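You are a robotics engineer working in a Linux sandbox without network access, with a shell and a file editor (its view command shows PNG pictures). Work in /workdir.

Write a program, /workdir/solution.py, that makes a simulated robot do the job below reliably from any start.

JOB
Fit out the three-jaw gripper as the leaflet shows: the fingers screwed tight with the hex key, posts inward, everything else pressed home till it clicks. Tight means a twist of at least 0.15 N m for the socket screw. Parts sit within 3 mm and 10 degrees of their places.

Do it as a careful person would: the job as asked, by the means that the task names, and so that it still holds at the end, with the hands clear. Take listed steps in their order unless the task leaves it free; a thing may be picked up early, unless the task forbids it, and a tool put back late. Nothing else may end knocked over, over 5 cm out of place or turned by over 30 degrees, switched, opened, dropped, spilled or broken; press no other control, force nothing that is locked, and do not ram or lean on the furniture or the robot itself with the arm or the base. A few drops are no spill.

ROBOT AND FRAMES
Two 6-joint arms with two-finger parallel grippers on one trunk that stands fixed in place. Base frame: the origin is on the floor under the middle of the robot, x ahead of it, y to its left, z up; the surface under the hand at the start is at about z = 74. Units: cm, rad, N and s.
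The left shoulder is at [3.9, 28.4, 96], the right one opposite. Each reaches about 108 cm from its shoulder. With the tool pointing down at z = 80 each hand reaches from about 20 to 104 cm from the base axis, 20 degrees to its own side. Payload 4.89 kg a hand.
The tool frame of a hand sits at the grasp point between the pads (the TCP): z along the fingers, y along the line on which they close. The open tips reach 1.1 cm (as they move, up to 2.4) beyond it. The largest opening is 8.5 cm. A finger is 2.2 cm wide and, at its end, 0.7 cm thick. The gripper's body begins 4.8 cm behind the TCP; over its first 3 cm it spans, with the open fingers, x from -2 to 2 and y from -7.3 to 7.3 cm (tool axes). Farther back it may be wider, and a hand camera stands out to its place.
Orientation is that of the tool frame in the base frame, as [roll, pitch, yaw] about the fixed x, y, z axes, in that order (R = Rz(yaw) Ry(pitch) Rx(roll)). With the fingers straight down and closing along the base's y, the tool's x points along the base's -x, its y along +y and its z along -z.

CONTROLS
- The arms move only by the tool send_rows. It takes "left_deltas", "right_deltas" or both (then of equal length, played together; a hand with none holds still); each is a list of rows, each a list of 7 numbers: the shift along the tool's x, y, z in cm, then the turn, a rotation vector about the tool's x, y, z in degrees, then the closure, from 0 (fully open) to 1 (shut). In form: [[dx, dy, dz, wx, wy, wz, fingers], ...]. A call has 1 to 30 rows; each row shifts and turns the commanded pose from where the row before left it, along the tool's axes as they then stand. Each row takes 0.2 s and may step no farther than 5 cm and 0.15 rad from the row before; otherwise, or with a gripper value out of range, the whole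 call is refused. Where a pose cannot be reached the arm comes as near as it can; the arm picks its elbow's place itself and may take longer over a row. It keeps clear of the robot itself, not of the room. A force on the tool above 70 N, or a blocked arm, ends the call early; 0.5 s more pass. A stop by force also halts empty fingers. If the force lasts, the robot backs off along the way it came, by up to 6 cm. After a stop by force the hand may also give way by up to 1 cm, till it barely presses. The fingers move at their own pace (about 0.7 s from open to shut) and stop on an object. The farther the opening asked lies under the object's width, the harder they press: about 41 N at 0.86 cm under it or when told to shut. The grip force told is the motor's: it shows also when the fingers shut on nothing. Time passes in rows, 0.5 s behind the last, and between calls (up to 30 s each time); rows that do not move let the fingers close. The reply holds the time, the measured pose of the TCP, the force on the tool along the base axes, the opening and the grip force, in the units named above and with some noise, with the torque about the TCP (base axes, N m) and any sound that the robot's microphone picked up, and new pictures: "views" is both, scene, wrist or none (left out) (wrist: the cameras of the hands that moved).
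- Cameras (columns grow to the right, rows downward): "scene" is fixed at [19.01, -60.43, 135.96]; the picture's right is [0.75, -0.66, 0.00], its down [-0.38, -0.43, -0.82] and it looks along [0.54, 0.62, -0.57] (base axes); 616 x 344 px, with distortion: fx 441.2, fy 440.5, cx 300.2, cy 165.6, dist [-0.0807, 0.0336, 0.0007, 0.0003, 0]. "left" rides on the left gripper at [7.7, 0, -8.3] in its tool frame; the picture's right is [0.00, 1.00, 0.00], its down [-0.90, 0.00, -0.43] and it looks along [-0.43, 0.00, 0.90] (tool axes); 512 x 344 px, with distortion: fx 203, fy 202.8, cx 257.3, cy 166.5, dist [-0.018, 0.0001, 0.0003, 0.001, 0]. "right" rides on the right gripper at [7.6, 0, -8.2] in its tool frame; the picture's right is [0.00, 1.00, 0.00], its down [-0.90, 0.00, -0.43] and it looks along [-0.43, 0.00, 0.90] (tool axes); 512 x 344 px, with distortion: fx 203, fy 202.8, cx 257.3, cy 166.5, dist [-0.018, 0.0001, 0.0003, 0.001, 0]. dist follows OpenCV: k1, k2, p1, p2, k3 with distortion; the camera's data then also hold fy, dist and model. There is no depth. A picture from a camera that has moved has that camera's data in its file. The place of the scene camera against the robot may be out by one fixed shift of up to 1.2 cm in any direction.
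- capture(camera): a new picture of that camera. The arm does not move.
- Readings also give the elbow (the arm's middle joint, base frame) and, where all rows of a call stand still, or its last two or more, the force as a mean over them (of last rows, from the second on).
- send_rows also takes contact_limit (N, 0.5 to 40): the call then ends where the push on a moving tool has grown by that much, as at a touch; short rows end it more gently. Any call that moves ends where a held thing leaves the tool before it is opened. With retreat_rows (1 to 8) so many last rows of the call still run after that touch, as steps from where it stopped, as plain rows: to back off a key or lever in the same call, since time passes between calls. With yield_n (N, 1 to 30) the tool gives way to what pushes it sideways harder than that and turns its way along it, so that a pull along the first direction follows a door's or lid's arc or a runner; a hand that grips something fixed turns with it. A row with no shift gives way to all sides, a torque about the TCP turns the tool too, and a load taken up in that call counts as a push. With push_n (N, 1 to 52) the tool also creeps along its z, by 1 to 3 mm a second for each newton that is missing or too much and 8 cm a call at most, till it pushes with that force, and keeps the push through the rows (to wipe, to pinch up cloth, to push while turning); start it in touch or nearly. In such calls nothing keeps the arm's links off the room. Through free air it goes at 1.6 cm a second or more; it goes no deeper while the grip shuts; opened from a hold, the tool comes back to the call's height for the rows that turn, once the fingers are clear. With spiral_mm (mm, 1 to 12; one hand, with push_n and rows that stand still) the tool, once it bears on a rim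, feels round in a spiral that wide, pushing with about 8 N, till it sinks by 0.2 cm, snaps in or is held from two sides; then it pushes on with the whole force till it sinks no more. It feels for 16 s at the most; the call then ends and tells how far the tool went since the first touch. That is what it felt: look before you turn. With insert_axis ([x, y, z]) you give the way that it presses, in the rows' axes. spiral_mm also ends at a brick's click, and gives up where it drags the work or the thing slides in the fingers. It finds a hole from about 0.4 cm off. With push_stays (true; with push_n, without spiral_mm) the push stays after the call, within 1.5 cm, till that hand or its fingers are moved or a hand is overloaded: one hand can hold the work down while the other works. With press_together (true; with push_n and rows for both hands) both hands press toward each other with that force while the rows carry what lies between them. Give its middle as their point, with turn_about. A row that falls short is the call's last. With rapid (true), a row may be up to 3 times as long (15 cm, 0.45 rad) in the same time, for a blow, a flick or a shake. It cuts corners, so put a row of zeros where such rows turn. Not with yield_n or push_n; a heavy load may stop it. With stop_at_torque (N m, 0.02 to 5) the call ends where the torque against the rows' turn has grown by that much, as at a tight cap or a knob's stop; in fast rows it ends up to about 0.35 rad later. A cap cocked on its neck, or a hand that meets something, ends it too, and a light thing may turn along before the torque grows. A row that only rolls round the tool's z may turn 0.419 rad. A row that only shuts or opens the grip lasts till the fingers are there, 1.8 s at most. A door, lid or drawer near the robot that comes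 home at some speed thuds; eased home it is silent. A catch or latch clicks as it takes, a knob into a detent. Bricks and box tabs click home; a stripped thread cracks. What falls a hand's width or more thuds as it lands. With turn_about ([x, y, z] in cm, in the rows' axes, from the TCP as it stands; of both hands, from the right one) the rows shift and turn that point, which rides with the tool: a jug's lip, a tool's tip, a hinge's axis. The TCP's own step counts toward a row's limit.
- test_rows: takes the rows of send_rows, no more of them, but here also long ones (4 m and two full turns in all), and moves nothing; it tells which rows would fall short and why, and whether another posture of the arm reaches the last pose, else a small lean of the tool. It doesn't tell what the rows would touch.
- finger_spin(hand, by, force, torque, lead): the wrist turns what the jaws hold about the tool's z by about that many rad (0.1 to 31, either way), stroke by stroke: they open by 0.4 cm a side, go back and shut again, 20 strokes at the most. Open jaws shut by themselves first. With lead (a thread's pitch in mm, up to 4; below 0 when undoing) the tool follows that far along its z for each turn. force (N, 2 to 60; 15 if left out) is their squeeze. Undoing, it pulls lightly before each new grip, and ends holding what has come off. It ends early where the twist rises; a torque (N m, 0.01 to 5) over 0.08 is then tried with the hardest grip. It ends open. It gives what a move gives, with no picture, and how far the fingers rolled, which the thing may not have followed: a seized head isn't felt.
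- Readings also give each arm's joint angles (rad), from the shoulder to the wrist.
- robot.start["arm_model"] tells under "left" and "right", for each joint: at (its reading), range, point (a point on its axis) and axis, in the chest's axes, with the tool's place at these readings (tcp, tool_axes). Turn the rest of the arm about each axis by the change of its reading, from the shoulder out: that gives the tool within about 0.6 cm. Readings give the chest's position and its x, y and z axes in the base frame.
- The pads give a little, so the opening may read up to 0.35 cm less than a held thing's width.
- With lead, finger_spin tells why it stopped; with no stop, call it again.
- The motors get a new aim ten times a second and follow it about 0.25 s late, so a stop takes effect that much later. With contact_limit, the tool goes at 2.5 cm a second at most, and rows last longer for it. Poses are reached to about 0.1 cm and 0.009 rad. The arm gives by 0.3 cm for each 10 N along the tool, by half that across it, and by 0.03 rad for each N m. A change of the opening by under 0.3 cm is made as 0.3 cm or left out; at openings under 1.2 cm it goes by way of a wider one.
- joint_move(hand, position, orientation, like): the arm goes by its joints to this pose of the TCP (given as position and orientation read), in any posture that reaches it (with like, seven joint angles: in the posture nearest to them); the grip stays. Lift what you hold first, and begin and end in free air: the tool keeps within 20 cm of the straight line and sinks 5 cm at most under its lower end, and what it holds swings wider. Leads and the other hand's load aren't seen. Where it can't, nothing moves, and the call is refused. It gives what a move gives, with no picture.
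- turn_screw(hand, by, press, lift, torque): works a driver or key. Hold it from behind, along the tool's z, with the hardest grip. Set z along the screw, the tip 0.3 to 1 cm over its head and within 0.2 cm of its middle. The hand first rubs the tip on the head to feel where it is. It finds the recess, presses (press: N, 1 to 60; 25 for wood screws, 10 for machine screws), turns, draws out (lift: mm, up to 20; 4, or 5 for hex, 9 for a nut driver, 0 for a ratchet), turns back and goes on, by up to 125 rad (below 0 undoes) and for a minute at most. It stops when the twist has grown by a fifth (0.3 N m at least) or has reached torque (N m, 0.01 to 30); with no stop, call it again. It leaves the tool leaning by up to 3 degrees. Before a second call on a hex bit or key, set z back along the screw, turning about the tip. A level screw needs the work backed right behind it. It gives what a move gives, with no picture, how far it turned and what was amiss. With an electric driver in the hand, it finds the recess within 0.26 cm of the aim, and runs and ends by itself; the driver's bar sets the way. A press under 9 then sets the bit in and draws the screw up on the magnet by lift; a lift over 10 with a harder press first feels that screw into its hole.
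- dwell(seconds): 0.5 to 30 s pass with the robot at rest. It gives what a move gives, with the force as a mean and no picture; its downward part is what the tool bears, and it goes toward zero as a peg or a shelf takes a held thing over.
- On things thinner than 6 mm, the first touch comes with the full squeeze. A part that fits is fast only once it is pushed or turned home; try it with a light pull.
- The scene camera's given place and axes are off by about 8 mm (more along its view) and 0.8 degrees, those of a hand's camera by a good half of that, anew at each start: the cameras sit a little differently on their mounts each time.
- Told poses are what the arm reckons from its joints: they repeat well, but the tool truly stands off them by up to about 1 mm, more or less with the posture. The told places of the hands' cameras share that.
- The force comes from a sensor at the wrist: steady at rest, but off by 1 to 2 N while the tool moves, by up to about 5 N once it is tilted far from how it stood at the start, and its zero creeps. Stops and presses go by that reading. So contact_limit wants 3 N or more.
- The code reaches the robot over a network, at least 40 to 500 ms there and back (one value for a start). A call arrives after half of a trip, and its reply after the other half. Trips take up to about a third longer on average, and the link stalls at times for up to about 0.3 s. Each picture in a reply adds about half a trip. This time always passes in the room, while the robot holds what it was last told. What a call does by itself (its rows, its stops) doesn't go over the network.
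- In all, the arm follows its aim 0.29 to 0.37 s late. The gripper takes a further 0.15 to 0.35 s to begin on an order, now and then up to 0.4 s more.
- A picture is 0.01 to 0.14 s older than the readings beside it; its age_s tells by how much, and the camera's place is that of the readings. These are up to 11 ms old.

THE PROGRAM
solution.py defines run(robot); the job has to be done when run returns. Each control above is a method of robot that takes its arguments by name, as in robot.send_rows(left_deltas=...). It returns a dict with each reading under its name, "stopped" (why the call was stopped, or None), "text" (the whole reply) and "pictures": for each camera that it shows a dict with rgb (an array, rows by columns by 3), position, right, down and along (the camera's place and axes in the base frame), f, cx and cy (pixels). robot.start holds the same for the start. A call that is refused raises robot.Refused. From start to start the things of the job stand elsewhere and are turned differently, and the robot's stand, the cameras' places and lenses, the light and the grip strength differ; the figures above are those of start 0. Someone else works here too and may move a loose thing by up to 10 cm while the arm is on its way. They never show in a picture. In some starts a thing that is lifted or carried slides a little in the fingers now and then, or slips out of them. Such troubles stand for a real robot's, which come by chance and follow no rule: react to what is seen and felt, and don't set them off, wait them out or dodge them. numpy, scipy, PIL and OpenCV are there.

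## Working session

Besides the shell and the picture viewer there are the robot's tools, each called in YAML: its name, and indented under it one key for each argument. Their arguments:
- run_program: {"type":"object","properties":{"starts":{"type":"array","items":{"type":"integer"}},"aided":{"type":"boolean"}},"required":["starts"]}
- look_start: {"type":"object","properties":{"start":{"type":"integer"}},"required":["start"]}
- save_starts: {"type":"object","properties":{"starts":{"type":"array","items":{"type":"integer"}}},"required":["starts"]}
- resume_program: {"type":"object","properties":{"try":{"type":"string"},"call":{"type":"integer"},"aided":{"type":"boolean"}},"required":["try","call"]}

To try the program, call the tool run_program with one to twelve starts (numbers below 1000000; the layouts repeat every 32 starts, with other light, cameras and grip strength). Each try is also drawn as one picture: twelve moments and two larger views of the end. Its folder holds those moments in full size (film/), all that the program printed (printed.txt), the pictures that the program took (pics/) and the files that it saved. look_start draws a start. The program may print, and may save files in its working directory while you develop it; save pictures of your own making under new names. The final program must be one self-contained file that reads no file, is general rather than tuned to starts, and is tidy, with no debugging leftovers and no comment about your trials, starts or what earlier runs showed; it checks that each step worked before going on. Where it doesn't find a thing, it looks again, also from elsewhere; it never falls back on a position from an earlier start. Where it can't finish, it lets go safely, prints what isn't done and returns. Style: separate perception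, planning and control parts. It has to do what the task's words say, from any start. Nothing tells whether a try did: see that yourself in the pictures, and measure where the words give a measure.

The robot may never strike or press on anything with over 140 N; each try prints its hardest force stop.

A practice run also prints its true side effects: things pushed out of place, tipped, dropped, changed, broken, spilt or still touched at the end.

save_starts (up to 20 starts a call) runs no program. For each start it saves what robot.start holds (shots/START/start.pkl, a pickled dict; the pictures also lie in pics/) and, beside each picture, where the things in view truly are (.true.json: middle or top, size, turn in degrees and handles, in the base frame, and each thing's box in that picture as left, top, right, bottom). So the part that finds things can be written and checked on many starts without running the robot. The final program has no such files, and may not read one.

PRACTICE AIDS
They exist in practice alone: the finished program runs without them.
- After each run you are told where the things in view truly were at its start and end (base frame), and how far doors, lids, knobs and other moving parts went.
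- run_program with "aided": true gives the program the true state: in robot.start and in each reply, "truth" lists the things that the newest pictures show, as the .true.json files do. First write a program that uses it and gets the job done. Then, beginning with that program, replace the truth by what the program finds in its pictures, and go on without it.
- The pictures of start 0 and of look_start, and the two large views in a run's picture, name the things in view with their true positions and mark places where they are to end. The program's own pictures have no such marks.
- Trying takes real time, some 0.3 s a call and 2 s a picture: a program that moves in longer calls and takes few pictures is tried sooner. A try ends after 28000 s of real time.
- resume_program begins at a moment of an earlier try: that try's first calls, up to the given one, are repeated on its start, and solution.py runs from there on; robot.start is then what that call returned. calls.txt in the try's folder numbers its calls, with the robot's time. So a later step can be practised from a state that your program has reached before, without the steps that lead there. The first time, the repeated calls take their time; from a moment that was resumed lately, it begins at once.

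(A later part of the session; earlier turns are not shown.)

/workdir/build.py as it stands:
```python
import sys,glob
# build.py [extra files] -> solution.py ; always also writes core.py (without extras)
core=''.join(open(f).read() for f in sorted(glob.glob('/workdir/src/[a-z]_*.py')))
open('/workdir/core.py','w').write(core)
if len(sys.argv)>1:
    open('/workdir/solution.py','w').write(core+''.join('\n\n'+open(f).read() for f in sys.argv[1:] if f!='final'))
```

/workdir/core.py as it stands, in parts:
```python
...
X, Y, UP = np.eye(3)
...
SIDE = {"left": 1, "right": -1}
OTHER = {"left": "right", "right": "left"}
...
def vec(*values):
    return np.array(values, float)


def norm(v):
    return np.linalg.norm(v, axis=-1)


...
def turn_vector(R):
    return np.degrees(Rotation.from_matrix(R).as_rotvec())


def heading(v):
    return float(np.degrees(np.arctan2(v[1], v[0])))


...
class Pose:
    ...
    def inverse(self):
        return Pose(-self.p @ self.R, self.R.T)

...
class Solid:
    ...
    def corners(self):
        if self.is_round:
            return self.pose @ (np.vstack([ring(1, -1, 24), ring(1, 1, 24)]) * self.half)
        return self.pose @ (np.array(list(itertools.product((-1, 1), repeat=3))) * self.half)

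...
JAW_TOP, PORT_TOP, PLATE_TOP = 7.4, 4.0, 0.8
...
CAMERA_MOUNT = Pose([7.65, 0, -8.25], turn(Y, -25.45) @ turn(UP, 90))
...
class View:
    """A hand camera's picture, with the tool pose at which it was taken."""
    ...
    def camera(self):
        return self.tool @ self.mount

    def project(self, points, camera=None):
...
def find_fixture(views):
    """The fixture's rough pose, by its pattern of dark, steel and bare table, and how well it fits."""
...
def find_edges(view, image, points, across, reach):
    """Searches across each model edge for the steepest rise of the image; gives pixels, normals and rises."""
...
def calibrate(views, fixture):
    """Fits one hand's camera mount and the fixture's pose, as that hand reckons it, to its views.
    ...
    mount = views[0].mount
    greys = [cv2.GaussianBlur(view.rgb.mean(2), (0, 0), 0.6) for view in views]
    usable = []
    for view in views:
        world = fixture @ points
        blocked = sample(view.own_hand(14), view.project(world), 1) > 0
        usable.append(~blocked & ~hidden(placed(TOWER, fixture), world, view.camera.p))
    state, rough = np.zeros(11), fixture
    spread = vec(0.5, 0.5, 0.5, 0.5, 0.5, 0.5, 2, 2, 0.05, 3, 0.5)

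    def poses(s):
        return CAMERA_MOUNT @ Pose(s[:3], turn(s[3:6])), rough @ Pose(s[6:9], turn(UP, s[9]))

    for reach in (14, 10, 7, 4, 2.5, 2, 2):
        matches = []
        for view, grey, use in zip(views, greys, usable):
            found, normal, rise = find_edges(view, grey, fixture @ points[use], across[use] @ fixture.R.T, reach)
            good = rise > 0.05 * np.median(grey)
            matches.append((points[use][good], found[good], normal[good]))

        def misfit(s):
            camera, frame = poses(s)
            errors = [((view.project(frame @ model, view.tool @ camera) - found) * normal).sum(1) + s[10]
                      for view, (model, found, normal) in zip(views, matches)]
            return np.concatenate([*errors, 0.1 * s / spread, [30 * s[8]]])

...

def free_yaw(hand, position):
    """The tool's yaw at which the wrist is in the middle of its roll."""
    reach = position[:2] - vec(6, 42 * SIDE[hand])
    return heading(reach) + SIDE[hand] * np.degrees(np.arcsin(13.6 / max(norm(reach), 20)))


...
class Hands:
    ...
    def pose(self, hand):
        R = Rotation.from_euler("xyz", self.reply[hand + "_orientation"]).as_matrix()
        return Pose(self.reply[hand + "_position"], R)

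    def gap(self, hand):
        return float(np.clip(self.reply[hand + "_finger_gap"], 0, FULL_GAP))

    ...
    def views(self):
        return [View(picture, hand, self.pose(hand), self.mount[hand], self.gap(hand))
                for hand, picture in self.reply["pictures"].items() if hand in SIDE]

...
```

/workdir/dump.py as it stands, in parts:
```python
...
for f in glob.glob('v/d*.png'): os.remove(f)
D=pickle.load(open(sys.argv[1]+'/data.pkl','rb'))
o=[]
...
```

```bash
cd /workdir; ls runs; tail -n 70 runs/*_start6/log.txt | cut -c1-260
```

```text
002_start1
004_start0
005_start27
006_start27
007_start27
008_start27
009_start27
010_start27
011_start27
012_start27
013_start27
014_start27
015_start0
015_start4
015_start6
fixture [53.   1.9 74. ] 1.333632156252861
#1  t=2.9 {'views': 'wrist'} | l[9] [39.01, 35.83, 94.98] lean[-0.0, 9.8] yaw0.0 F[-0.3, -0.6, 0.0] Tz0.02 g8.51/0.0 | r[9] [38.93, -32.1, 95.01] lean[0.1, 9.9] yaw-0.0 F[0.3, 0.0, -0.3] Tz-0.01 g8.51/0.1 PIC1 
#2  t=5.9 {'views': 'wrist'} | l[7] [58.04, 35.86, 95.05] lean[0.1, 0.0] yaw0.1 F[-0.1, 0.0, -0.2] Tz-0.01 g8.51/0.0 | r[7] [58.06, -32.12, 95.01] lean[0.0, 0.1] yaw-0.0 F[0.1, 0.0, 0.0] Tz-0.01 g8.51/0.0 PIC2 
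#3  t=8.8 {'views': 'wrist'} | l[7] [58.06, 15.85, 95.03] lean[0.1, 0.0] yaw0.1 F[0.0, 0.4, 0.2] Tz0.01 g8.51/0.1 | r[7] [58.02, -12.08, 95.02] lean[0.0, -0.0] yaw-0.0 F[-0.2, -0.5, -0.1] Tz0.0 g8.51/0.0 PIC3 
#4  t=11.8 {'views': 'wrist'} | l[7] [39.02, 15.9, 95.01] lean[-0.1, 9.9] yaw0.1 F[-0.2, -0.3, 0.4] Tz0.02 g8.51/0.0 | r[7] [38.99, -12.08, 94.99] lean[0.1, 10.0] yaw-0.0 F[0.3, 0.3, -0.2] Tz0.0 g8.51/0.1 PIC4 
#5  t=15.7 {} | l[12] [53.08, 1.83, 93.03] lean[0.3, 0.0] yaw90.4 F[-0.3, 0.4, 0.1] Tz0.02 g8.51/0.1 | r[12] [40.99, -31.12, 97.01] lean[0.1, 0.1] yaw0.0 F[-0.1, 0.7, -0.5] Tz0.0 g8.51/0.2 
#6  t=17.6 {'views': 'wrist'} | l[4] [53.0, 1.94, 86.58] lean[0.2, -0.1] yaw90.2 F[-0.2, -0.2, 0.7] Tz0.03 g8.51/0.1 PIC5 
#7  t=20.3 {'views': 'wrist'} | l[7] [53.06, 1.87, 86.56] lean[-0.2, -0.1] yaw0.2 F[-0.4, -0.1, 0.5] Tz0.03 g8.51/0.2 PIC6 
#8  t=23.0 {'views': 'wrist'} | l[7] [53.07, 1.89, 86.57] lean[-0.2, 0.1] yaw-89.7 F[0.0, -0.1, 0.3] Tz0.03 g8.51/0.0 PIC7 
#9  t=25.7 {'views': 'wrist'} | l[7] [53.03, 1.88, 86.46] lean[-0.1, 0.2] yaw-178.9 F[-0.2, 0.0, 0.0] Tz0.04 g8.51/0.1 PIC8 
left [52.42909358  2.01015442 74.0001666 ] -0.567919426948772 0.9489671931956257 [ 7.70615334  0.26190481 -8.67249904]
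#10  t=31.8 {} | l[22] [40.94, 34.91, 96.85] lean[-0.4, -0.0] yaw0.2 F[0.2, -0.1, -0.2] Tz0.05 g8.51/0.1 
#11  t=37.0 {} | l[16] [40.96, 34.9, 97.06] lean[-0.3, -0.0] yaw0.1 F[0.1, 0.2, 0.1] Tz0.03 g8.51/0.2 | r[16] [53.01, 1.8, 93.09] lean[0.1, 0.2] yaw-89.9 F[-1.2, 0.1, -0.4] Tz-0.01 g8.51/0.0 
#12  t=39.7 {'views': 'wrist'} | r[4] [52.97, 1.89, 86.53] lean[0.1, 0.2] yaw-89.9 F[0.1, -0.1, -0.3] Tz0.0 g8.51/0.1 PIC9 
#13  t=42.5 {'views': 'wrist'} | r[7] [53.02, 1.94, 86.49] lean[-0.1, 0.2] yaw0.2 F[0.0, 0.5, -0.4] Tz0.0 g8.51/0.1 PIC10 
#14  t=45.2 {'views': 'wrist'} | r[7] [53.03, 1.96, 86.51] lean[-0.1, 0.1] yaw90.0 F[-0.2, 0.1, -0.3] Tz0.0 g8.51/0.0 PIC11 
#15  t=48.1 {'views': 'wrist'} | r[7] [52.97, 1.9, 86.48] lean[-0.1, 0.0] yaw179.0 F[-0.6, -0.1, 0.5] Tz0.0 g8.51/0.0 PIC12 
right [52.45526675  1.90353261 73.99990504] 8.500711199929064 0.9561510353227771 [ 7.96824895 -0.69677089 -9.04019134]
#16  t=54.0 {} | r[22] [41.0, -31.07, 96.97] lean[0.2, -0.0] yaw-0.0 F[0.7, 0.4, -0.5] Tz-0.01 g8.51/0.0 
['gripper finger', 'gripper finger', 'gripper finger', 'brass pusher', 'blue air coupling', 'red air coupling', 'dowel pin', 'dowel pin', 'dowel pin', 'socket screw', 'socket screw', 'socket screw', 'orange finger pad', 'orange finger pad', 'orange finger pad'
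#17  t=57.5 {'views': 'wrist'} | l[8] [49.35, 35.52, 84.57] lean[11.7, 0.0] yaw-14.8 F[0.3, 0.6, 0.5] Tz0.0 g3.47/0.0 PIC13 
#18  t=61.3 {'views': 'wrist'} | l[12] [67.78, 36.07, 84.58] lean[-0.2, 0.1] yaw32.9 F[0.4, 0.4, 0.2] Tz0.02 g3.47/0.0 PIC14 
#19  t=66.1 {'views': 'wrist'} | l[17] [64.51, 6.31, 84.57] lean[0.1, 0.0] yaw-70.9 F[0.1, 0.2, 0.4] Tz0.04 g3.47/0.0 PIC15 
#20  t=70.1 {'views': 'wrist'} | l[13] [52.47, 9.88, 86.01] lean[-0.1, -0.1] yaw-2.8 F[0.0, 0.1, 0.4] Tz0.05 g3.47/0.0 PIC16 
#21  t=73.4 {'views': 'wrist'} | l[10] [38.65, 9.98, 84.52] lean[-0.1, -0.3] yaw46.0 F[0.1, 0.3, 0.2] Tz0.01 g3.47/0.1 PIC17 
#22  t=76.4 {'views': 'wrist'} | l[8] [34.57, 18.11, 84.48] lean[0.0, 0.0] yaw14.1 F[0.3, -0.1, 0.1] Tz0.03 g3.47/0.1 PIC18 
#23  t=79.1 {} | l[7] [40.9, 34.91, 96.92] lean[-0.2, -0.1] yaw0.2 F[0.1, 0.0, 0.1] Tz0.05 g3.47/0.1 
#24  t=82.4 {'views': 'wrist'} | r[8] [36.37, -29.1, 90.92] lean[0.2, 0.0] yaw32.0 F[0.3, -0.1, 0.8] Tz-0.01 g3.47/0.1 PIC19 
#25  t=85.3 {'views': 'wrist'} | r[8] [43.05, -25.2, 90.94] lean[0.1, 0.1] yaw-0.9 F[-0.3, -0.2, -0.5] Tz-0.01 g3.47/0.1 PIC20 
#26  t=89.0 {'views': 'wrist'} | r[12] [47.12, -24.65, 84.48] lean[0.0, 0.1] yaw64.8 F[0.3, -0.2, 0.2] Tz0.0 g3.47/0.0 PIC21 
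#27  t=94.9 {'views': 'wrist'} | r[22] [58.63, -24.95, 84.44] lean[0.2, 0.1] yaw-77.0 F[0.5, 0.0, 0.4] Tz-0.01 g3.47/0.1 PIC22 
#28  t=98.2 {'views': 'wrist'} | r[10] [62.47, -13.03, 84.51] lean[-0.0, 0.1] yaw-34.9 F[0.7, -0.5, -0.1] Tz-0.01 g3.47/0.0 PIC23 
#29  t=100.9 {'views': 'wrist'} | r[7] [56.37, -12.52, 84.51] lean[-0.0, -0.1] yaw-11.9 F[-0.4, -0.1, 0.3] Tz-0.01 g3.47/0.1 PIC24 
#30  t=103.4 {'views': 'wrist'} | r[6] [48.81, -13.34, 84.46] lean[0.1, -0.1] yaw-8.8 F[0.0, -0.6, 0.2] Tz-0.01 g3.47/0.1 PIC25 
#31  t=106.5 {'views': 'wrist'} | r[9] [41.49, -11.42, 84.51] lean[-0.1, 0.1] yaw22.0 F[0.0, 0.1, 0.4] Tz0.0 g3.47/0.0 PIC26 
#32  t=110.3 {'views': 'wrist'} | r[12] [44.08, -4.49, 85.96] lean[-0.2, 0.0] yaw-39.0 F[-0.3, -0.5, -0.3] Tz0.0 g3.47/0.1 PIC27 
#33  t=115.4 {'views': 'wrist'} | r[19] [34.41, -0.53, 84.49] lean[-0.0, -0.1] yaw86.8 F[-0.5, -0.3, 0.2] Tz0.0 g3.47/0.0 PIC28 
#34  t=119.3 {} | r[13] [41.02, -31.17, 96.94] lean[0.1, 0.3] yaw0.1 F[-0.6, 0.5, -0.8] Tz-0.01 g3.47/0.1 
real 128.15183234214783
```

run_program:
  starts: [7,8,9,10,12,15,16,18,19,20,21,29]
  aided: true

```text
start 7: the program ran to its end; ended at 99 s after 34 calls; force stops 0; side effects: none; picture: runs/016_start7/film.png
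truly, at the start (base frame, cm): gripper finger middle [27.3, 1.3, 76.3], turned -83.0 degrees; gripper finger middle [45.3, -15.1, 76.3], turned -65.0 degrees; gripper finger middle [50.6, -23.1, 76.3], turned -170.0 degrees; brass pusher middle [28.6, 25.3, 75.2], turned -44.0 degrees; blue air coupling middle [55.5, 35.9, 74.8], turned 146.0 degrees; red air coupling middle [33.1, 32.3, 74.8], turned -66.0 degrees; dowel pin middle [45.2, 10.5, 75.1], turned 109.0 degrees; dowel pin middle [49.2, -10.1, 74.5], turned -7.0 degrees; dowel pin middle [48.3, 34.1, 74.5], turned 45.0 degrees; socket screw middle [30.8, -4.2, 74.5], turned -150.0 degrees; socket screw middle [62.0, 29.1, 74.5], turned -36.0 degrees; socket screw middle [59.7, -14.0, 74.5], turned -14.0 degrees; orange finger pad middle [41.6, -25.5, 74.9], turned -129.0 degrees; orange finger pad middle [33.2, -9.1, 74.9], turned 38.0 degrees; orange finger pad middle [28.3, -12.3, 74.9], turned -132.0 degrees; screw holder middle [49.0, 23.5, 74.8], turned -90.0 degrees
truly, at the end (base frame, cm): gripper finger middle [27.3, 1.3, 76.3], turned -83.0 degrees; gripper finger middle [45.3, -15.1, 76.3], turned -65.0 degrees; gripper finger middle [50.6, -23.1, 76.3], turned -170.0 degrees; dowel pin middle [45.2, 10.5, 75.1], turned 109.0 degrees; dowel pin middle [49.2, -10.1, 74.5], turned -7.0 degrees; socket screw middle [30.8, -4.2, 74.5], turned -150.0 degrees; socket screw middle [62.0, 29.1, 74.5], turned -36.0 degrees; socket screw middle [59.7, -14.0, 74.5], turned -14.0 degrees; orange finger pad middle [41.6, -25.5, 74.9], turned -129.0 degrees; orange finger pad middle [33.2, -9.1, 74.9], turned 38.0 degrees; orange finger pad middle [28.3, -12.3, 74.9], turned -132.0 degrees; tee-handle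 hex key middle [31.5, -24.6, 79.5], turned -11.0 degrees; key holder middle [31.5, -24.6, 76.2], turned -101.0 degrees; coupling holder middle [38.0, 25.8, 74.6], turned -90.0 degrees; screw holder middle [49.0, 23.5, 74.8], turned -90.0 degrees

start 8: the program ran to its end; ended at 108 s after 34 calls; force stops 0; side effects: none; picture: runs/016_start8/film.png
truly, at the start (base frame, cm): gripper finger middle [53.6, -16.6, 76.3], turned -138.0 degrees; gripper finger middle [40.5, -35.4, 76.3], turned 15.0 degrees; gripper finger middle [44.5, -17.6, 76.3], turned 14.0 degrees; brass pusher middle [37.3, 27.4, 75.2], turned 175.0 degrees; blue air coupling middle [56.3, 32.4, 74.8], turned -98.0 degrees; red air coupling middle [42.3, -8.5, 74.8], turned -178.0 degrees; dowel pin middle [72.6, 25.6, 74.5], turned -150.0 degrees; dowel pin middle [61.7, -12.0, 74.9], turned -100.0 degrees; dowel pin middle [45.3, 4.1, 74.5], turned 176.0 degrees; socket screw middle [36.4, 7.2, 74.5], turned -138.0 degrees; socket screw middle [43.4, 15.0, 74.5], turned 51.0 degrees; socket screw middle [41.4, 3.9, 74.5], turned 108.0 degrees; orange finger pad middle [47.9, -24.7, 74.9], turned -142.0 degrees; orange finger pad middle [38.0, -4.9, 74.9], turned -101.0 degrees; orange finger pad middle [70.0, -28.2, 74.9], turned -47.0 degrees; tee-handle hex key middle [55.6, -25.1, 79.5], turned -2.0 degrees
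truly, at the end (base frame, cm): gripper finger middle [53.6, -16.6, 76.3], turned -138.0 degrees; gripper finger middle [40.5, -35.4, 76.3], turned 15.0 degrees; gripper finger middle [44.5, -17.6, 76.3], turned 14.0 degrees; blue air coupling middle [56.3, 32.4, 74.8], turned -98.0 degrees; red air coupling middle [42.3, -8.5, 74.8], turned -178.0 degrees; dowel pin middle [72.6, 25.6, 74.5], turned -150.0 degrees; dowel pin middle [61.7, -12.0, 74.9], turned -100.0 degrees; dowel pin middle [45.3, 4.1, 74.5], turned 176.0 degrees; socket screw middle [41.4, 3.9, 74.5], turned 108.0 degrees; orange finger pad middle [47.9, -24.7, 74.9], turned -142.0 degrees; orange finger pad middle [38.0, -4.9, 74.9], turned -101.0 degrees; orange finger pad middle [70.0, -28.2, 74.9], turned -47.0 degrees; tee-handle hex key middle [55.6, -25.1, 79.5], turned -2.0 degrees; key holder middle [55.6, -25.1, 76.2], turned -92.0 degrees; screw holder middle [59.0, 18.5, 74.8], turned -90.0 degrees

start 9: the program ran to its end; ended at 106 s after 34 calls; force stops 0; side effects: none; picture: runs/016_start9/film.png
truly, at the start (base frame, cm): gripper finger middle [46.8, -29.1, 76.3], turned -93.0 degrees; gripper finger middle [56.6, -38.2, 76.3], turned 24.0 degrees; gripper finger middle [43.6, -22.0, 76.3], turned 160.0 degrees; brass pusher middle [32.6, -13.8, 75.2], turned 133.0 degrees; blue air coupling middle [39.8, -15.0, 74.8], turned 33.0 degrees; red air coupling middle [56.0, 15.9, 74.8], turned -97.0 degrees; dowel pin middle [30.4, 10.8, 74.5], turned 92.0 degrees; dowel pin middle [57.5, 32.9, 74.5], turned -9.0 degrees; dowel pin middle [48.7, -14.1, 74.5], turned 94.0 degrees; socket screw middle [62.1, 27.1, 74.5], turned 123.0 degrees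; socket screw middle [53.7, -16.5, 74.5], turned 110.0 degrees; socket screw middle [38.6, -9.8, 75.3], turned 59.0 degrees; orange finger pad middle [31.1, -19.0, 74.9], turned 161.0 degrees; orange finger pad middle [57.2, -10.6, 74.9], turned -104.0 degrees; orange finger pad middle [46.8, -15.8, 74.9], turned 13.0 degrees; tee-handle hex key middle [38.5, -37.7, 79.5], turned -4.0 degrees
truly, at the end (base frame, cm): gripper finger middle [46.8, -29.1, 76.3], turned -93.0 degrees; gripper finger middle [56.6, -38.2, 76.3], turned 24.0 degrees; gripper finger middle [43.6, -22.0, 76.3], turned 160.0 degrees; brass pusher middle [32.6, -13.8, 75.2], turned 133.0 degrees; blue air coupling middle [39.8, -15.0, 74.8], turned 33.0 degrees; red air coupling middle [56.0, 15.9, 74.8], turned -97.0 degrees; dowel pin middle [30.4, 10.8, 74.5], turned 92.0 degrees; dowel pin middle [57.5, 32.9, 74.5], turned -9.0 degrees; dowel pin middle [48.7, -14.1, 74.5], turned 94.0 degrees; socket screw middle [62.1, 27.1, 74.5], turned 123.0 degrees; socket screw middle [53.7, -16.5, 74.5], turned 110.0 degrees; socket screw middle [38.6, -9.8, 75.3], turned 59.0 degrees; orange finger pad middle [31.1, -19.0, 74.9], turned 161.0 degrees; orange finger pad middle [57.2, -10.6, 74.9], turned -104.0 degrees; orange finger pad middle [46.8, -15.8, 74.9], turned 13.0 degrees; tee-handle hex key middle [38.5, -37.7, 79.5], turned -4.0 degrees

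start 10: the program ran to its end; ended at 107 s after 34 calls; force stops 0; side effects: none; picture: runs/016_start10/film.png
truly, at the start (base frame, cm): gripper finger middle [55.4, -21.2, 76.3], turned 151.0 degrees; gripper finger middle [67.0, -28.4, 76.3], turned 73.0 degrees; gripper finger middle [35.5, -18.8, 76.3], turned 123.0 degrees; brass pusher middle [32.0, 34.8, 75.2], turned -125.0 degrees; blue air coupling middle [37.6, 7.5, 74.8], turned 177.0 degrees; red air coupling middle [46.4, 39.3, 74.8], turned 99.0 degrees; dowel pin middle [37.1, 34.9, 74.5], turned -82.0 degrees; dowel pin middle [68.3, 31.8, 74.5], turned 68.0 degrees; dowel pin middle [34.6, 1.1, 74.5], turned -26.0 degrees; socket screw middle [56.0, 10.7, 74.9], turned 38.0 degrees; socket screw middle [31.0, 11.4, 74.5], turned -151.0 degrees; socket screw middle [51.6, 14.1, 74.5], turned -72.0 degrees; orange finger pad middle [41.9, -12.7, 74.9], turned 7.0 degrees; orange finger pad middle [34.6, -11.9, 74.9], turned -53.0 degrees; orange finger pad middle [67.2, -36.8, 74.9], turned 176.0 degrees; gripper leaflet middle [79.1, 0.8, 87.3], turned -83.0 degrees
truly, at the end (base frame, cm): gripper finger middle [55.4, -21.2, 76.3], turned 151.0 degrees; gripper finger middle [67.0, -28.4, 76.3], turned 73.0 degrees; gripper finger middle [35.5, -18.8, 76.3], turned 123.0 degrees; brass pusher middle [32.0, 34.8, 75.2], turned -125.0 degrees; blue air coupling middle [37.6, 7.5, 74.8], turned 177.0 degrees; red air coupling middle [46.4, 39.3, 74.8], turned 99.0 degrees; dowel pin middle [34.6, 1.1, 74.5], turned -26.0 degrees; socket screw middle [31.0, 11.4, 74.5], turned -151.0 degrees; socket screw middle [51.6, 14.1, 74.5], turned -72.0 degrees; orange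 finger pad middle [41.9, -12.7, 74.9], turned 7.0 degrees; orange finger pad middle [34.6, -11.9, 74.9], turned -53.0 degrees; orange finger pad middle [67.2, -36.8, 74.9], turned 176.0 degrees; tee-handle hex key middle [49.4, -30.5, 79.5], turned -4.0 degrees; key holder middle [49.4, -30.5, 76.2], turned -94.0 degrees; coupling holder middle [43.0, 25.8, 74.6], turned -90.0 degrees; screw holder middle [54.0, 23.5, 74.8], turned -90.0 degrees

start 12: the program ran to its end; ended at 99 s after 34 calls; force stops 0; side effects: none; picture: runs/016_start12/film.png
truly, at the start (base frame, cm): gripper finger middle [49.7, -18.4, 76.3], turned 162.0 degrees; gripper finger middle [43.4, -1.5, 76.3], turned -55.0 degrees; gripper finger middle [45.8, -26.3, 76.3], turned 133.0 degrees; brass pusher middle [47.6, -7.5, 75.2], turned 165.0 degrees; blue air coupling middle [52.0, 9.3, 74.8], turned -14.0 degrees; red air coupling middle [61.0, 7.2, 74.8], turned -157.0 degrees; dowel pin middle [71.6, 20.2, 74.5], turned -177.0 degrees; dowel pin middle [67.4, -16.7, 74.5], turned -170.0 degrees; dowel pin middle [73.0, 2.9, 74.5], turned 80.0 degrees; socket screw middle [60.7, 35.8, 74.5], turned 108.0 degrees; socket screw middle [72.8, -8.2, 74.5], turned 124.0 degrees; socket screw middle [69.2, -6.1, 75.3], turned 100.0 degrees; orange finger pad middle [52.9, -30.0, 74.9], turned 80.0 degrees; orange finger pad middle [67.6, 8.6, 74.9], turned 3.0 degrees; orange finger pad middle [52.7, -36.2, 74.9], turned 0.0 degrees; tee-handle hex key middle [65.2, -38.9, 79.5], turned -32.0 degrees
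truly, at the end (base frame, cm): gripper finger middle [49.7, -18.4, 76.3], turned 162.0 degrees; gripper finger middle [43.4, -1.5, 76.3], turned -55.0 degrees; gripper finger middle [45.8, -26.3, 76.3], turned 133.0 degrees; brass pusher middle [47.6, -7.5, 75.2], turned 165.0 degrees; blue air coupling middle [52.0, 9.3, 74.8], turned -14.0 degrees; red air coupling middle [61.0, 7.2, 74.8], turned -157.0 degrees; dowel pin middle [71.6, 20.2, 74.5], turned -177.0 degrees; dowel pin middle [67.4, -16.7, 74.5], turned -170.0 degrees; dowel pin middle [73.0, 2.9, 74.5], turned 80.0 degrees; socket screw middle [72.8, -8.2, 74.5], turned 124.0 degrees; socket screw middle [69.2, -6.1, 75.3], turned 100.0 degrees; orange finger pad middle [52.9, -30.0, 74.9], turned 80.0 degrees; orange finger pad middle [67.6, 8.6, 74.9], turned 3.0 degrees; orange finger pad middle [52.7, -36.2, 74.9], turned 0.0 degrees; tee-handle hex key middle [65.2, -38.9, 79.5], turned -32.0 degrees; coupling holder middle [53.0, 20.8, 74.6], turned -90.0 degrees

start 15: the program ran to its end; ended at 118 s after 34 calls; force stops 0; side effects: none; picture: runs/016_start15/film.png
truly, at the start (base frame, cm): gripper finger middle [49.5, -14.1, 76.3], turned -26.0 degrees; gripper finger middle [42.5, -16.5, 76.3], turned 54.0 degrees; gripper finger middle [49.6, -27.6, 76.3], turned 3.0 degrees; brass pusher middle [32.8, 4.7, 75.2], turned -97.0 degrees; blue air coupling middle [46.3, 37.1, 74.8], turned 49.0 degrees; red air coupling middle [36.7, 33.5, 74.8], turned 156.0 degrees; dowel pin middle [31.1, 31.7, 74.5], turned -70.0 degrees; dowel pin middle [63.3, -2.5, 74.5], turned -79.0 degrees; dowel pin middle [58.6, 38.4, 74.5], turned 0.0 degrees; socket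 screw middle [43.1, 15.0, 74.5], turned 145.0 degrees; socket screw middle [54.9, 9.4, 75.3], turned -34.0 degrees; socket screw middle [63.0, 12.5, 74.5], turned 90.0 degrees; orange finger pad middle [59.7, -10.1, 74.9], turned 116.0 degrees; orange finger pad middle [46.8, 14.7, 74.9], turned -7.0 degrees; orange finger pad middle [49.3, -20.5, 74.9], turned -131.0 degrees; tee-handle hex key middle [58.9, -30.0, 79.5], turned -25.0 degrees
truly, at the end (base frame, cm): gripper finger middle [49.5, -14.1, 76.3], turned -26.0 degrees; gripper finger middle [42.5, -16.5, 76.3], turned 54.0 degrees; gripper finger middle [49.6, -27.6, 76.3], turned 3.0 degrees; brass pusher middle [32.8, 4.7, 75.2], turned -97.0 degrees; red air coupling middle [36.7, 33.5, 74.8], turned 156.0 degrees; dowel pin middle [31.1, 31.7, 74.5], turned -70.0 degrees; dowel pin middle [63.3, -2.5, 74.5], turned -79.0 degrees; dowel pin middle [58.6, 38.4, 74.5], turned 0.0 degrees; socket screw middle [43.1, 15.0, 74.5], turned 145.0 degrees; socket screw middle [54.9, 9.4, 75.3], turned -34.0 degrees; socket screw middle [63.0, 12.5, 74.5], turned 90.0 degrees; orange finger pad middle [59.7, -10.1, 74.9], turned 116.0 degrees; orange finger pad middle [46.8, 14.7, 74.9], turned -7.0 degrees; orange finger pad middle [49.3, -20.5, 74.9], turned -131.0 degrees; tee-handle hex key middle [58.9, -30.0, 79.5], turned -25.0 degrees; coupling holder middle [43.0, 25.8, 74.6], turned -90.0 degrees

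start 16: the program ran to its end; ended at 105 s after 34 calls; force stops 0; side effects: none; picture: runs/016_start16/film.png
truly, at the start (base frame, cm): gripper finger middle [32.1, -27.0, 76.3], turned 100.0 degrees; gripper finger middle [47.4, -14.7, 76.3], turned -87.0 degrees; gripper finger middle [54.2, -17.2, 76.3], turned -39.0 degrees; brass pusher middle [44.1, 17.9, 75.2], turned 142.0 degrees; blue air coupling middle [30.2, 2.3, 74.8], turned -85.0 degrees; red air coupling middle [46.6, 27.8, 74.8], turned 61.0 degrees; dowel pin middle [36.6, 27.9, 74.5], turned 51.0 degrees; dowel pin middle [37.0, 20.8, 74.5], turned 138.0 degrees; dowel pin middle [34.1, 15.0, 74.5], turned -13.0 degrees; socket screw middle [59.8, 37.1, 74.5], turned 142.0 degrees; socket screw middle [53.8, -11.3, 74.5], turned 6.0 degrees; socket screw middle [60.2, -0.5, 75.0], turned -37.0 degrees; orange finger pad middle [36.7, -5.3, 74.9], turned -61.0 degrees; orange finger pad middle [41.4, -12.6, 74.9], turned 137.0 degrees; orange finger pad middle [38.1, -26.1, 74.9], turned -120.0 degrees; tee-handle hex key middle [51.0, -30.9, 79.5], turned 26.0 degrees
truly, at the end (base frame, cm): gripper finger middle [32.1, -27.0, 76.3], turned 100.0 degrees; gripper finger middle [47.4, -14.7, 76.3], turned -87.0 degrees; gripper finger middle [54.2, -17.2, 76.3], turned -39.0 degrees; brass pusher middle [44.1, 17.9, 75.2], turned 142.0 degrees; blue air coupling middle [30.2, 2.3, 74.8], turned -85.0 degrees; red air coupling middle [46.6, 27.8, 74.8], turned 61.0 degrees; dowel pin middle [36.6, 27.9, 74.5], turned 51.0 degrees; dowel pin middle [37.0, 20.8, 74.5], turned 138.0 degrees; dowel pin middle [34.1, 15.0, 74.5], turned -13.0 degrees; socket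 screw middle [59.8, 37.1, 74.5], turned 142.0 degrees; socket screw middle [53.8, -11.3, 74.5], turned 6.0 degrees; socket screw middle [60.2, -0.5, 75.0], turned -37.0 degrees; orange finger pad middle [36.7, -5.3, 74.9], turned -61.0 degrees; orange finger pad middle [41.4, -12.6, 74.9], turned 137.0 degrees; orange finger pad middle [38.1, -26.1, 74.9], turned -120.0 degrees; tee-handle hex key middle [51.0, -30.9, 79.5], turned 26.0 degrees

start 18: the program ran to its end; ended at 106 s after 34 calls; force stops 0; side effects: none; picture: runs/016_start18/film.png
truly, at the start (base frame, cm): gripper finger middle [79.9, -0.9, 76.3], turned 24.0 degrees; gripper finger middle [84.8, -18.2, 76.3], turned -47.0 degrees; gripper finger middle [72.2, -2.1, 76.3], turned 161.0 degrees; brass pusher middle [86.9, 11.2, 75.2], turned -32.0 degrees; blue air coupling middle [90.6, 38.9, 74.8], turned -152.0 degrees; red air coupling middle [68.4, 50.2, 74.8], turned 49.0 degrees; dowel pin middle [61.5, 3.0, 74.5], turned 68.0 degrees; dowel pin middle [86.0, 24.2, 74.5], turned 98.0 degrees; dowel pin middle [70.8, 23.0, 74.5], turned -54.0 degrees; socket screw middle [84.7, 18.0, 75.1], turned 77.0 degrees; socket screw middle [88.7, 17.4, 74.5], turned 158.0 degrees; socket screw middle [57.5, 28.4, 74.5], turned -154.0 degrees; orange finger pad middle [57.7, -15.2, 74.9], turned 108.0 degrees; orange finger pad middle [63.6, 9.1, 74.9], turned -180.0 degrees; orange finger pad middle [71.9, -9.8, 74.9], turned -28.0 degrees; tee-handle hex key middle [62.6, -22.2, 79.5], turned -4.0 degrees
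truly, at the end (base frame, cm): gripper finger middle [79.9, -0.9, 76.3], turned 24.0 degrees; gripper finger middle [84.8, -18.2, 76.3], turned -47.0 degrees; gripper finger middle [72.2, -2.1, 76.3], turned 161.0 degrees; brass pusher middle [86.9, 11.2, 75.2], turned -32.0 degrees; blue air coupling middle [90.6, 38.9, 74.8], turned -152.0 degrees; red air coupling middle [68.4, 50.2, 74.8], turned 49.0 degrees; dowel pin middle [61.5, 3.0, 74.5], turned 68.0 degrees; dowel pin middle [86.0, 24.2, 74.5], turned 98.0 degrees; dowel pin middle [70.8, 23.0, 74.5], turned -54.0 degrees; socket screw middle [84.7, 18.0, 75.1], turned 77.0 degrees; socket screw middle [88.7, 17.4, 74.5], turned 158.0 degrees; socket screw middle [57.5, 28.4, 74.5], turned -154.0 degrees; orange finger pad middle [57.7, -15.2, 74.9], turned 108.0 degrees; orange finger pad middle [63.6, 9.1, 74.9], turned -180.0 degrees; orange finger pad middle [71.9, -9.8, 74.9], turned -28.0 degrees; tee-handle hex key middle [62.6, -22.2, 79.5], turned -4.0 degrees

start 19: the program ran to its end; ended at 119 s after 34 calls; force stops 0; side effects: none; picture: runs/016_start19/film.png
truly, at the start (base frame, cm): gripper finger middle [34.1, -21.2, 76.3], turned 41.0 degrees; gripper finger middle [56.9, -18.4, 76.3], turned 82.0 degrees; gripper finger middle [50.9, -31.3, 76.3], turned -64.0 degrees; brass pusher middle [38.7, -11.5, 75.2], turned 94.0 degrees; blue air coupling middle [37.8, 11.5, 74.8], turned 13.0 degrees; red air coupling middle [54.5, 5.8, 75.1], turned 137.0 degrees; dowel pin middle [33.4, 24.7, 74.5], turned 61.0 degrees; dowel pin middle [38.7, 5.6, 74.5], turned -19.0 degrees; dowel pin middle [48.3, 17.4, 74.5], turned 135.0 degrees; socket screw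 middle [49.9, 29.8, 74.5], turned 74.0 degrees; socket screw middle [46.1, 8.5, 74.5], turned -162.0 degrees; socket screw middle [64.0, 25.5, 74.5], turned -74.0 degrees; orange finger pad middle [30.2, -9.7, 74.9], turned 83.0 degrees; orange finger pad middle [60.6, 5.4, 74.9], turned -73.0 degrees; orange finger pad middle [45.9, -17.3, 74.9], turned 152.0 degrees; tee-handle hex key middle [43.0, -26.6, 79.5], turned 34.0 degrees
truly, at the end (base frame, cm): gripper finger middle [34.1, -21.2, 76.3], turned 41.0 degrees; gripper finger middle [56.9, -18.4, 76.3], turned 82.0 degrees; gripper finger middle [50.9, -31.3, 76.3], turned -64.0 degrees; brass pusher middle [38.7, -11.5, 75.2], turned 94.0 degrees; blue air coupling middle [37.8, 11.5, 74.8], turned 13.0 degrees; red air coupling middle [54.5, 5.8, 75.1], turned 137.0 degrees; dowel pin middle [33.4, 24.7, 74.5], turned 61.0 degrees; dowel pin middle [38.7, 5.6, 74.5], turned -19.0 degrees; dowel pin middle [48.3, 17.4, 74.5], turned 135.0 degrees; socket screw middle [49.9, 29.8, 74.5], turned 74.0 degrees; socket screw middle [46.1, 8.5, 74.5], turned -162.0 degrees; socket screw middle [64.0, 25.5, 74.5], turned -74.0 degrees; orange finger pad middle [30.2, -9.7, 74.9], turned 83.0 degrees; orange finger pad middle [60.6, 5.4, 74.9], turned -73.0 degrees; orange finger pad middle [45.9, -17.3, 74.9], turned 152.0 degrees; tee-handle hex key middle [43.0, -26.6, 79.5], turned 34.0 degrees

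start 20: the program ran to its end; ended at 112 s after 34 calls; force stops 0; side effects: none; picture: runs/016_start20/film.png
truly, at the start (base frame, cm): gripper finger middle [37.1, -1.4, 76.3], turned -101.0 degrees; gripper finger middle [54.0, -25.7, 76.3], turned 171.0 degrees; gripper finger middle [60.8, -10.8, 76.3], turned 103.0 degrees; brass pusher middle [45.5, -13.1, 75.2], turned 14.0 degrees; blue air coupling middle [45.5, 17.9, 74.8], turned -170.0 degrees; red air coupling middle [58.4, 34.1, 74.8], turned 95.0 degrees; dowel pin middle [53.8, -6.6, 75.0], turned -127.0 degrees; dowel pin middle [52.4, 34.4, 74.5], turned -118.0 degrees; dowel pin middle [32.1, 15.8, 74.5], turned 51.0 degrees; socket screw middle [37.2, 30.3, 74.5], turned -96.0 degrees; socket screw middle [35.7, 11.0, 74.5], turned 64.0 degrees; socket screw middle [61.9, -0.4, 74.5], turned -1.0 degrees; orange finger pad middle [46.4, -20.3, 74.9], turned 58.0 degrees; orange finger pad middle [40.8, -11.9, 74.9], turned 148.0 degrees; orange finger pad middle [35.6, -12.1, 74.9], turned 163.0 degrees; screw holder middle [54.0, 23.5, 74.8], turned -90.0 degrees
truly, at the end (base frame, cm): gripper finger middle [37.1, -1.4, 76.3], turned -101.0 degrees; gripper finger middle [54.0, -25.7, 76.3], turned 171.0 degrees; gripper finger middle [60.8, -10.8, 76.3], turned 103.0 degrees; brass pusher middle [45.5, -13.1, 75.2], turned 14.0 degrees; blue air coupling middle [45.5, 17.9, 74.8], turned -170.0 degrees; red air coupling middle [58.4, 34.1, 74.8], turned 95.0 degrees; dowel pin middle [53.8, -6.6, 75.0], turned -127.0 degrees; dowel pin middle [52.4, 34.4, 74.5], turned -118.0 degrees; dowel pin middle [32.1, 15.8, 74.5], turned 51.0 degrees; socket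 screw middle [37.2, 30.3, 74.5], turned -96.0 degrees; socket screw middle [35.7, 11.0, 74.5], turned 64.0 degrees; socket screw middle [61.9, -0.4, 74.5], turned -1.0 degrees; orange finger pad middle [46.4, -20.3, 74.9], turned 58.0 degrees; orange finger pad middle [40.8, -11.9, 74.9], turned 148.0 degrees; orange finger pad middle [35.6, -12.1, 74.9], turned 163.0 degrees; tee-handle hex key middle [50.5, -38.2, 79.5], turned -26.0 degrees

start 21: the program ran to its end; ended at 105 s after 34 calls; force stops 0; side effects: none; picture: runs/016_start21/film.png
truly, at the start (base frame, cm): gripper finger middle [32.1, -18.0, 76.3], turned -75.0 degrees; gripper finger middle [51.9, -13.8, 76.3], turned 85.0 degrees; gripper finger middle [35.9, -3.9, 76.3], turned -82.0 degrees; brass pusher middle [41.8, -12.7, 75.2], turned -16.0 degrees; blue air coupling middle [31.1, -1.2, 74.8], turned 48.0 degrees; red air coupling middle [55.2, 36.2, 74.8], turned -86.0 degrees; dowel pin middle [48.0, 11.7, 74.5], turned 89.0 degrees; dowel pin middle [47.9, -8.6, 74.5], turned -113.0 degrees; dowel pin middle [59.7, 13.8, 74.5], turned -55.0 degrees; socket screw middle [36.2, 11.7, 74.5], turned -158.0 degrees; socket screw middle [50.7, 40.8, 74.5], turned -39.0 degrees; socket screw middle [53.8, -6.2, 75.0], turned -126.0 degrees; orange finger pad middle [60.9, -22.1, 74.9], turned 10.0 degrees; orange finger pad middle [59.7, -10.9, 74.9], turned 127.0 degrees; orange finger pad middle [35.7, -12.4, 74.9], turned 109.0 degrees; tee-handle hex key middle [50.4, -34.8, 79.5], turned 18.0 degrees
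truly, at the end (base frame, cm): gripper finger middle [32.1, -18.0, 76.3], turned -75.0 degrees; gripper finger middle [51.9, -13.8, 76.3], turned 85.0 degrees; gripper finger middle [35.9, -3.9, 76.3], turned -82.0 degrees; brass pusher middle [41.8, -12.7, 75.2], turned -16.0 degrees; blue air coupling middle [31.1, -1.2, 74.8], turned 48.0 degrees; red air coupling middle [55.2, 36.2, 74.8], turned -86.0 degrees; dowel pin middle [48.0, 11.7, 74.5], turned 89.0 degrees; dowel pin middle [47.9, -8.6, 74.5], turned -113.0 degrees; dowel pin middle [59.7, 13.8, 74.5], turned -55.0 degrees; socket screw middle [36.2, 11.7, 74.5], turned -158.0 degrees; socket screw middle [50.7, 40.8, 74.5], turned -39.0 degrees; socket screw middle [53.8, -6.2, 75.0], turned -126.0 degrees; orange finger pad middle [60.9, -22.1, 74.9], turned 10.0 degrees; orange finger pad middle [59.7, -10.9, 74.9], turned 127.0 degrees; orange finger pad middle [35.7, -12.4, 74.9], turned 109.0 degrees; tee-handle hex key middle [50.4, -34.8, 79.5], turned 18.0 degrees

start 29: the program ran to its end; ended at 105 s after 34 calls; force stops 0; side effects: none; picture: runs/016_start29/film.png
truly, at the start (base frame, cm): gripper finger middle [48.8, -32.4, 76.3], turned 50.0 degrees; gripper finger middle [34.4, -30.3, 76.3], turned -166.0 degrees; gripper finger middle [50.5, -9.5, 76.3], turned -11.0 degrees; brass pusher middle [25.7, -5.5, 75.2], turned -138.0 degrees; blue air coupling middle [55.7, 13.6, 74.8], turned -72.0 degrees; red air coupling middle [41.6, 30.3, 74.8], turned -63.0 degrees; dowel pin middle [40.8, 17.4, 74.5], turned -166.0 degrees; dowel pin middle [40.8, -9.9, 74.5], turned -58.0 degrees; dowel pin middle [29.3, 14.9, 74.5], turned 165.0 degrees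; socket screw middle [49.8, 9.5, 75.3], turned 159.0 degrees; socket screw middle [26.7, 7.7, 74.5], turned -153.0 degrees; socket screw middle [42.4, 37.4, 74.5], turned 42.0 degrees; orange finger pad middle [34.7, 12.1, 74.9], turned -31.0 degrees; orange finger pad middle [34.5, -10.7, 74.9], turned -28.0 degrees; orange finger pad middle [32.3, -4.7, 74.9], turned 82.0 degrees; tee-handle hex key middle [40.7, -22.1, 79.5], turned -9.0 degrees
truly, at the end (base frame, cm): gripper finger middle [48.8, -32.4, 76.3], turned 50.0 degrees; gripper finger middle [34.4, -30.3, 76.3], turned -166.0 degrees; gripper finger middle [50.5, -9.5, 76.3], turned -11.0 degrees; brass pusher middle [25.7, -5.5, 75.2], turned -138.0 degrees; blue air coupling middle [55.7, 13.6, 74.8], turned -72.0 degrees; dowel pin middle [40.8, 17.4, 74.5], turned -166.0 degrees; dowel pin middle [40.8, -9.9, 74.5], turned -58.0 degrees; socket screw middle [49.8, 9.5, 75.3], turned 159.0 degrees; socket screw middle [26.7, 7.7, 74.5], turned -153.0 degrees; orange finger pad middle [34.7, 12.1, 74.9], turned -31.0 degrees; orange finger pad middle [34.5, -10.7, 74.9], turned -28.0 degrees; orange finger pad middle [32.3, -4.7, 74.9], turned 82.0 degrees; tee-handle hex key middle [40.7, -22.1, 79.5], turned -9.0 degrees; key holder middle [40.7, -22.1, 76.2], turned -99.0 degrees; coupling holder middle [38.0, 25.8, 74.6], turned -90.0 degrees; screw holder middle [49.0, 23.5, 74.8], turned -90.0 degrees
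```

```bash
cd /workdir; for d in runs/016*; do echo $d $(tail -n 1 $d/log.txt) $(grep -c '>>' $d/log.txt); done; grep -h -B1 '>>' runs/016*/log.txt | cut -c1-250 | head -20
```

```text
runs/016_start10 real 116.16241097450256 0
runs/016_start12 real 101.88524103164673 0
runs/016_start15 real 116.59834861755371 0
runs/016_start16 real 113.52595114707947 0
runs/016_start18 real 108.10929012298584 0
runs/016_start19 real 123.12923407554626 0
runs/016_start20 real 114.90366291999817 0
runs/016_start21 real 111.45036172866821 0
runs/016_start29 real 112.25537586212158 0
runs/016_start7 real 108.17891836166382 0
runs/016_start8 real 116.70466637611389 0
runs/016_start9 real 116.95847797393799 0
```

```bash
cd /workdir && python3 - <<'E'
s=open('src/b_see.py').read()
s=s.replace("spread = vec(0.5, 0.5, 0.5, 0.5, 0.5, 0.5, 2, 2, 0.05, 3, 0.5)","spread = vec(0.5, 0.5, 0.5, 0.1, 0.1, 0.1, 2, 2, 0.05, 3, 0.5)")
s=s.replace('''            found, normal, rise = find_edges(view, grey, fixture @ points[use], across[use] @ fixture.R.T, reach)
''','''            width = max(2, min(reach, reach * 15 / norm(view.camera.p - fixture @ (UP * JAW_TOP))))
            found, normal, rise = find_edges(view, grey, fixture @ points[use], across[use] @ fixture.R.T, width)
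''')
open('src/b_see.py','w').write(s)
E
python3 build.py; cat > dev.py <<'E'
from core import *
import pickle,glob,os,time,sys
def records(d):
    f=open(d+'/data.pkl','rb'); o=[]
    while True:
        try: o.append(pickle.load(f))
        except EOFError: return o
def load(d,mount=None):
    mount=mount or {h:Pose(CAMERA_MOUNT.p,CAMERA_MOUNT.R) for h in SIDE}; V=[]
    for i,(tag,n,r) in enumerate(records(d)):
        for h in SIDE:
            if h in r['pictures']:
                P=Pose(r[h+'_position'],Rotation.from_euler('xyz',r[h+'_orientation']).as_matrix())
                v=View(r['pictures'][h],h,P,mount[h],float(np.clip(r[h+'_finger_gap'],0,8.5))); v.tag=tag; v.i=i; v.n=n; v.truth=r.get('truth'); v.told=r['pictures'][h]['position']
                o=OTHER[h]; v.other=Pose(r[o+'_position'],Rotation.from_euler('xyz',r[o+'_orientation']).as_matrix()); v.ogap=r[o+'_finger_gap']; V.append(v)
    return V,mount
def calibrated(d,again=False):
    V,mount=load(d); c=d+'/cal.pkl'
    if again or not os.path.exists(c):
        fx,sc=find_fixture([v for v in V if v.i==0]); F={}; OK={}
        for h in SIDE:
            F[h],OK[h]=calibrate([v for v in V if v.hand==h and (v.tag=='calib' or v.tag=='survey' and v.i in (3,4))],fx)
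        pickle.dump(({h:(F[h].p,F[h].R,mount[h].p,mount[h].R,OK[h]) for h in SIDE}),open(c,'wb'))
    C=pickle.load(open(c,'rb'))
    for h in SIDE: mount[h].p,mount[h].R=C[h][2:4]
    return V,{h:Pose(*C[h][:2]) for h in SIDE},mount,{h:C[h][4] for h in SIDE}
def truths(V):
    T=[]
    for v in V:
        for t in v.truth or []:
            if not any(u['name']==t['name'] and norm(vec(*u['centre'])-t['centre'])<0.5 for u in T): T.append(t)
    return T
DIRS=sorted(glob.glob('runs/01[56]_*'),key=lambda d:int(d.split('start')[1]))
def tile(ims,cols,out):
    H=max(i.shape[0] for i in ims);W=max(i.shape[1] for i in ims)
    ims=[cv2.copyMakeBorder(i,0,H-i.shape[0],0,W-i.shape[1],0) for i in ims]
    while len(ims)%cols: ims.append(np.zeros_like(ims[0]))
    cv2.imwrite(out,np.vstack([np.hstack(ims[i:i+cols]) for i in range(0,len(ims),cols)])[...,::-1])
def patch(v,P,r=30,s=3,text='',lines=(),img=None,gain=1):
    u=v.project(vec(*P)); im=np.clip((v.rgb if img is None else img)*gain,0,255).astype('u1')
    M=np.array([[-s,0,s*(u[0]+r)],[0,-s,s*(u[1]+r)]]); o=cv2.warpAffine(im,M,(int(2*r*s),int(2*r*s)),flags=cv2.INTER_CUBIC)
    for sol,col in lines:
        for so in sol:
            q=v.project(so.corners())@M[:,:2].T+M[:,2]
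            cv2.polylines(o,[cv2.convexHull(np.round(q*16).astype('i4'))],True,col,1,cv2.LINE_AA,4)
    cv2.putText(o,text,(2,11),0,0.4,(0,255,255),1); return o
E
cat > t_cal.py <<'E'
from dev import *
for d in DIRS:
    t=time.time();V,F,M,OK=calibrated(d,True)
    print(d[-7:],*[f"| {F[h].p.round(2)} {heading(F[h].R[:,0]):.2f} ok{OK[h]:.2f} {(CAMERA_MOUNT.inverse()@M[h]).p.round(2)} {turn_vector(CAMERA_MOUNT.R.T@M[h].R).round(2)}" for h in SIDE],round(time.time()-t,1))
E
python3 t_cal.py
```

```text
_start0 | [72.48 -2.96 74.  ] 0.10 ok0.91 [-0.3  -0.39 -1.06] [-0.47 -0.09  0.18] | [72.53 -2.97 74.  ] -0.15 ok0.91 [ 0.05 -0.02 -1.23] [-0.26 -0.2   0.28] 0.8
_start4 | [52.61 -2.98 74.  ] 0.10 ok0.89 [ 0.2   0.23 -0.68] [ 0.46 -0.2   0.57] | [52.52 -2.96 74.  ] -0.10 ok0.89 [ 0.27 -0.07 -0.81] [ 0.57  0.3  -0.5 ] 0.7
_start6 | [52.43  2.01 74.  ] -0.09 ok0.93 [ 0.2   0.14 -0.4 ] [-0.14 -0.1  -0.03] | [52.46  1.98 74.  ] 0.00 ok0.96 [ 0.48  0.04 -0.87] [ 0.56 -0.44 -0.4 ] 0.7
_start7 | [47.49  1.99 74.  ] -0.03 ok0.93 [-0.07  0.1   0.02] [-0.37 -0.19 -0.07] | [47.49  1.94 74.  ] -0.05 ok0.93 [-0.13 -0.03 -0.14] [-0.16  0.43  0.41] 0.7
_start8 | [57.49 -3.01 74.  ] 0.14 ok0.92 [-0.01 -0.49 -0.08] [-0.26 -0.07 -0.28] | [57.52 -2.99 74.  ] -0.09 ok0.89 [-0.39  0.21 -1.04] [-0.4  -0.34  0.57] 0.7
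_start9 | [47.55 -2.91 74.  ] 0.16 ok0.94 [ 0.27  0.19 -0.67] [-0.15 -0.36 -0.5 ] | [47.47 -2.92 74.  ] 0.04 ok0.91 [-0.15 -0.46  0.37] [-0.4  -0.33  0.02] 0.7
start10 | [52.46  2.11 74.  ] 0.06 ok0.91 [0.2  0.15 0.9 ] [-0.54  0.21  0.36] | [52.45  1.94 74.  ] -0.02 ok0.88 [ 0.12  0.   -1.26] [ 0.02 -0.13 -0.  ] 0.8
start12 | [62.51 -2.96 74.  ] 0.00 ok0.96 [ 0.16 -0.23 -0.78] [ 0.04  0.37 -0.09] | [62.46 -3.01 74.  ] -0.06 ok0.97 [-0.04 -0.02 -0.78] [-0.08  0.9   0.17] 0.8
start15 | [52.46  2.06 74.  ] -1.55 ok0.75 [0.36 0.41 0.69] [ 0.21 -1.02  0.93] | [52.53  2.   74.  ] 0.07 ok0.93 [-0.08 -0.46 -0.86] [-0.13 -0.03  0.17] 0.8
start16 | [52.53  2.   74.  ] 0.10 ok0.97 [ 0.23  0.16 -0.31] [-0.   -0.18  0.46] | [52.47  1.97 74.  ] -0.18 ok0.95 [ 0.1  -0.2   0.89] [-0.03  0.05  0.03] 0.7
start18 | [77.48 11.98 74.  ] 0.01 ok0.93 [-0.17  0.46  0.36] [-0.09 -0.04 -0.17] | [77.57 11.9  74.  ] -0.09 ok0.91 [-0.36  0.06  1.38] [-0.08  0.43 -0.36] 0.7
start19 | [52.5  -3.01 74.  ] -0.05 ok0.93 [-0.53 -0.34 -0.8 ] [-0.18  0.44  0.1 ] | [52.51 -2.91 74.  ] 0.01 ok0.90 [-0.14 -0.37  0.75] [-0.13  0.53  0.5 ] 0.7
start20 | [52.52  2.04 74.01] 0.11 ok0.93 [ 0.15 -0.17  0.97] [-0.42  0.35 -0.32] | [52.54  2.09 74.  ] 0.13 ok0.92 [ 0.43 -0.6   0.6 ] [-0.14  0.22  0.15] 0.7
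start21 | [52.53  2.05 74.  ] -0.00 ok0.95 [ 0.11  0.18 -0.83] [-0.06  0.44  0.01] | [52.48  2.08 74.  ] -0.13 ok0.94 [0.03 0.04 0.4 ] [-0.31 -0.08 -0.29] 0.7
start29 | [47.48  2.07 74.  ] 0.06 ok0.93 [ 0.15  0.08 -0.74] [-0.06 -0.53 -0.08] | [47.49  2.   74.  ] -0.15 ok0.97 [ 0.15  0.03 -1.03] [-0.03  0.26  0.11] 0.7
```

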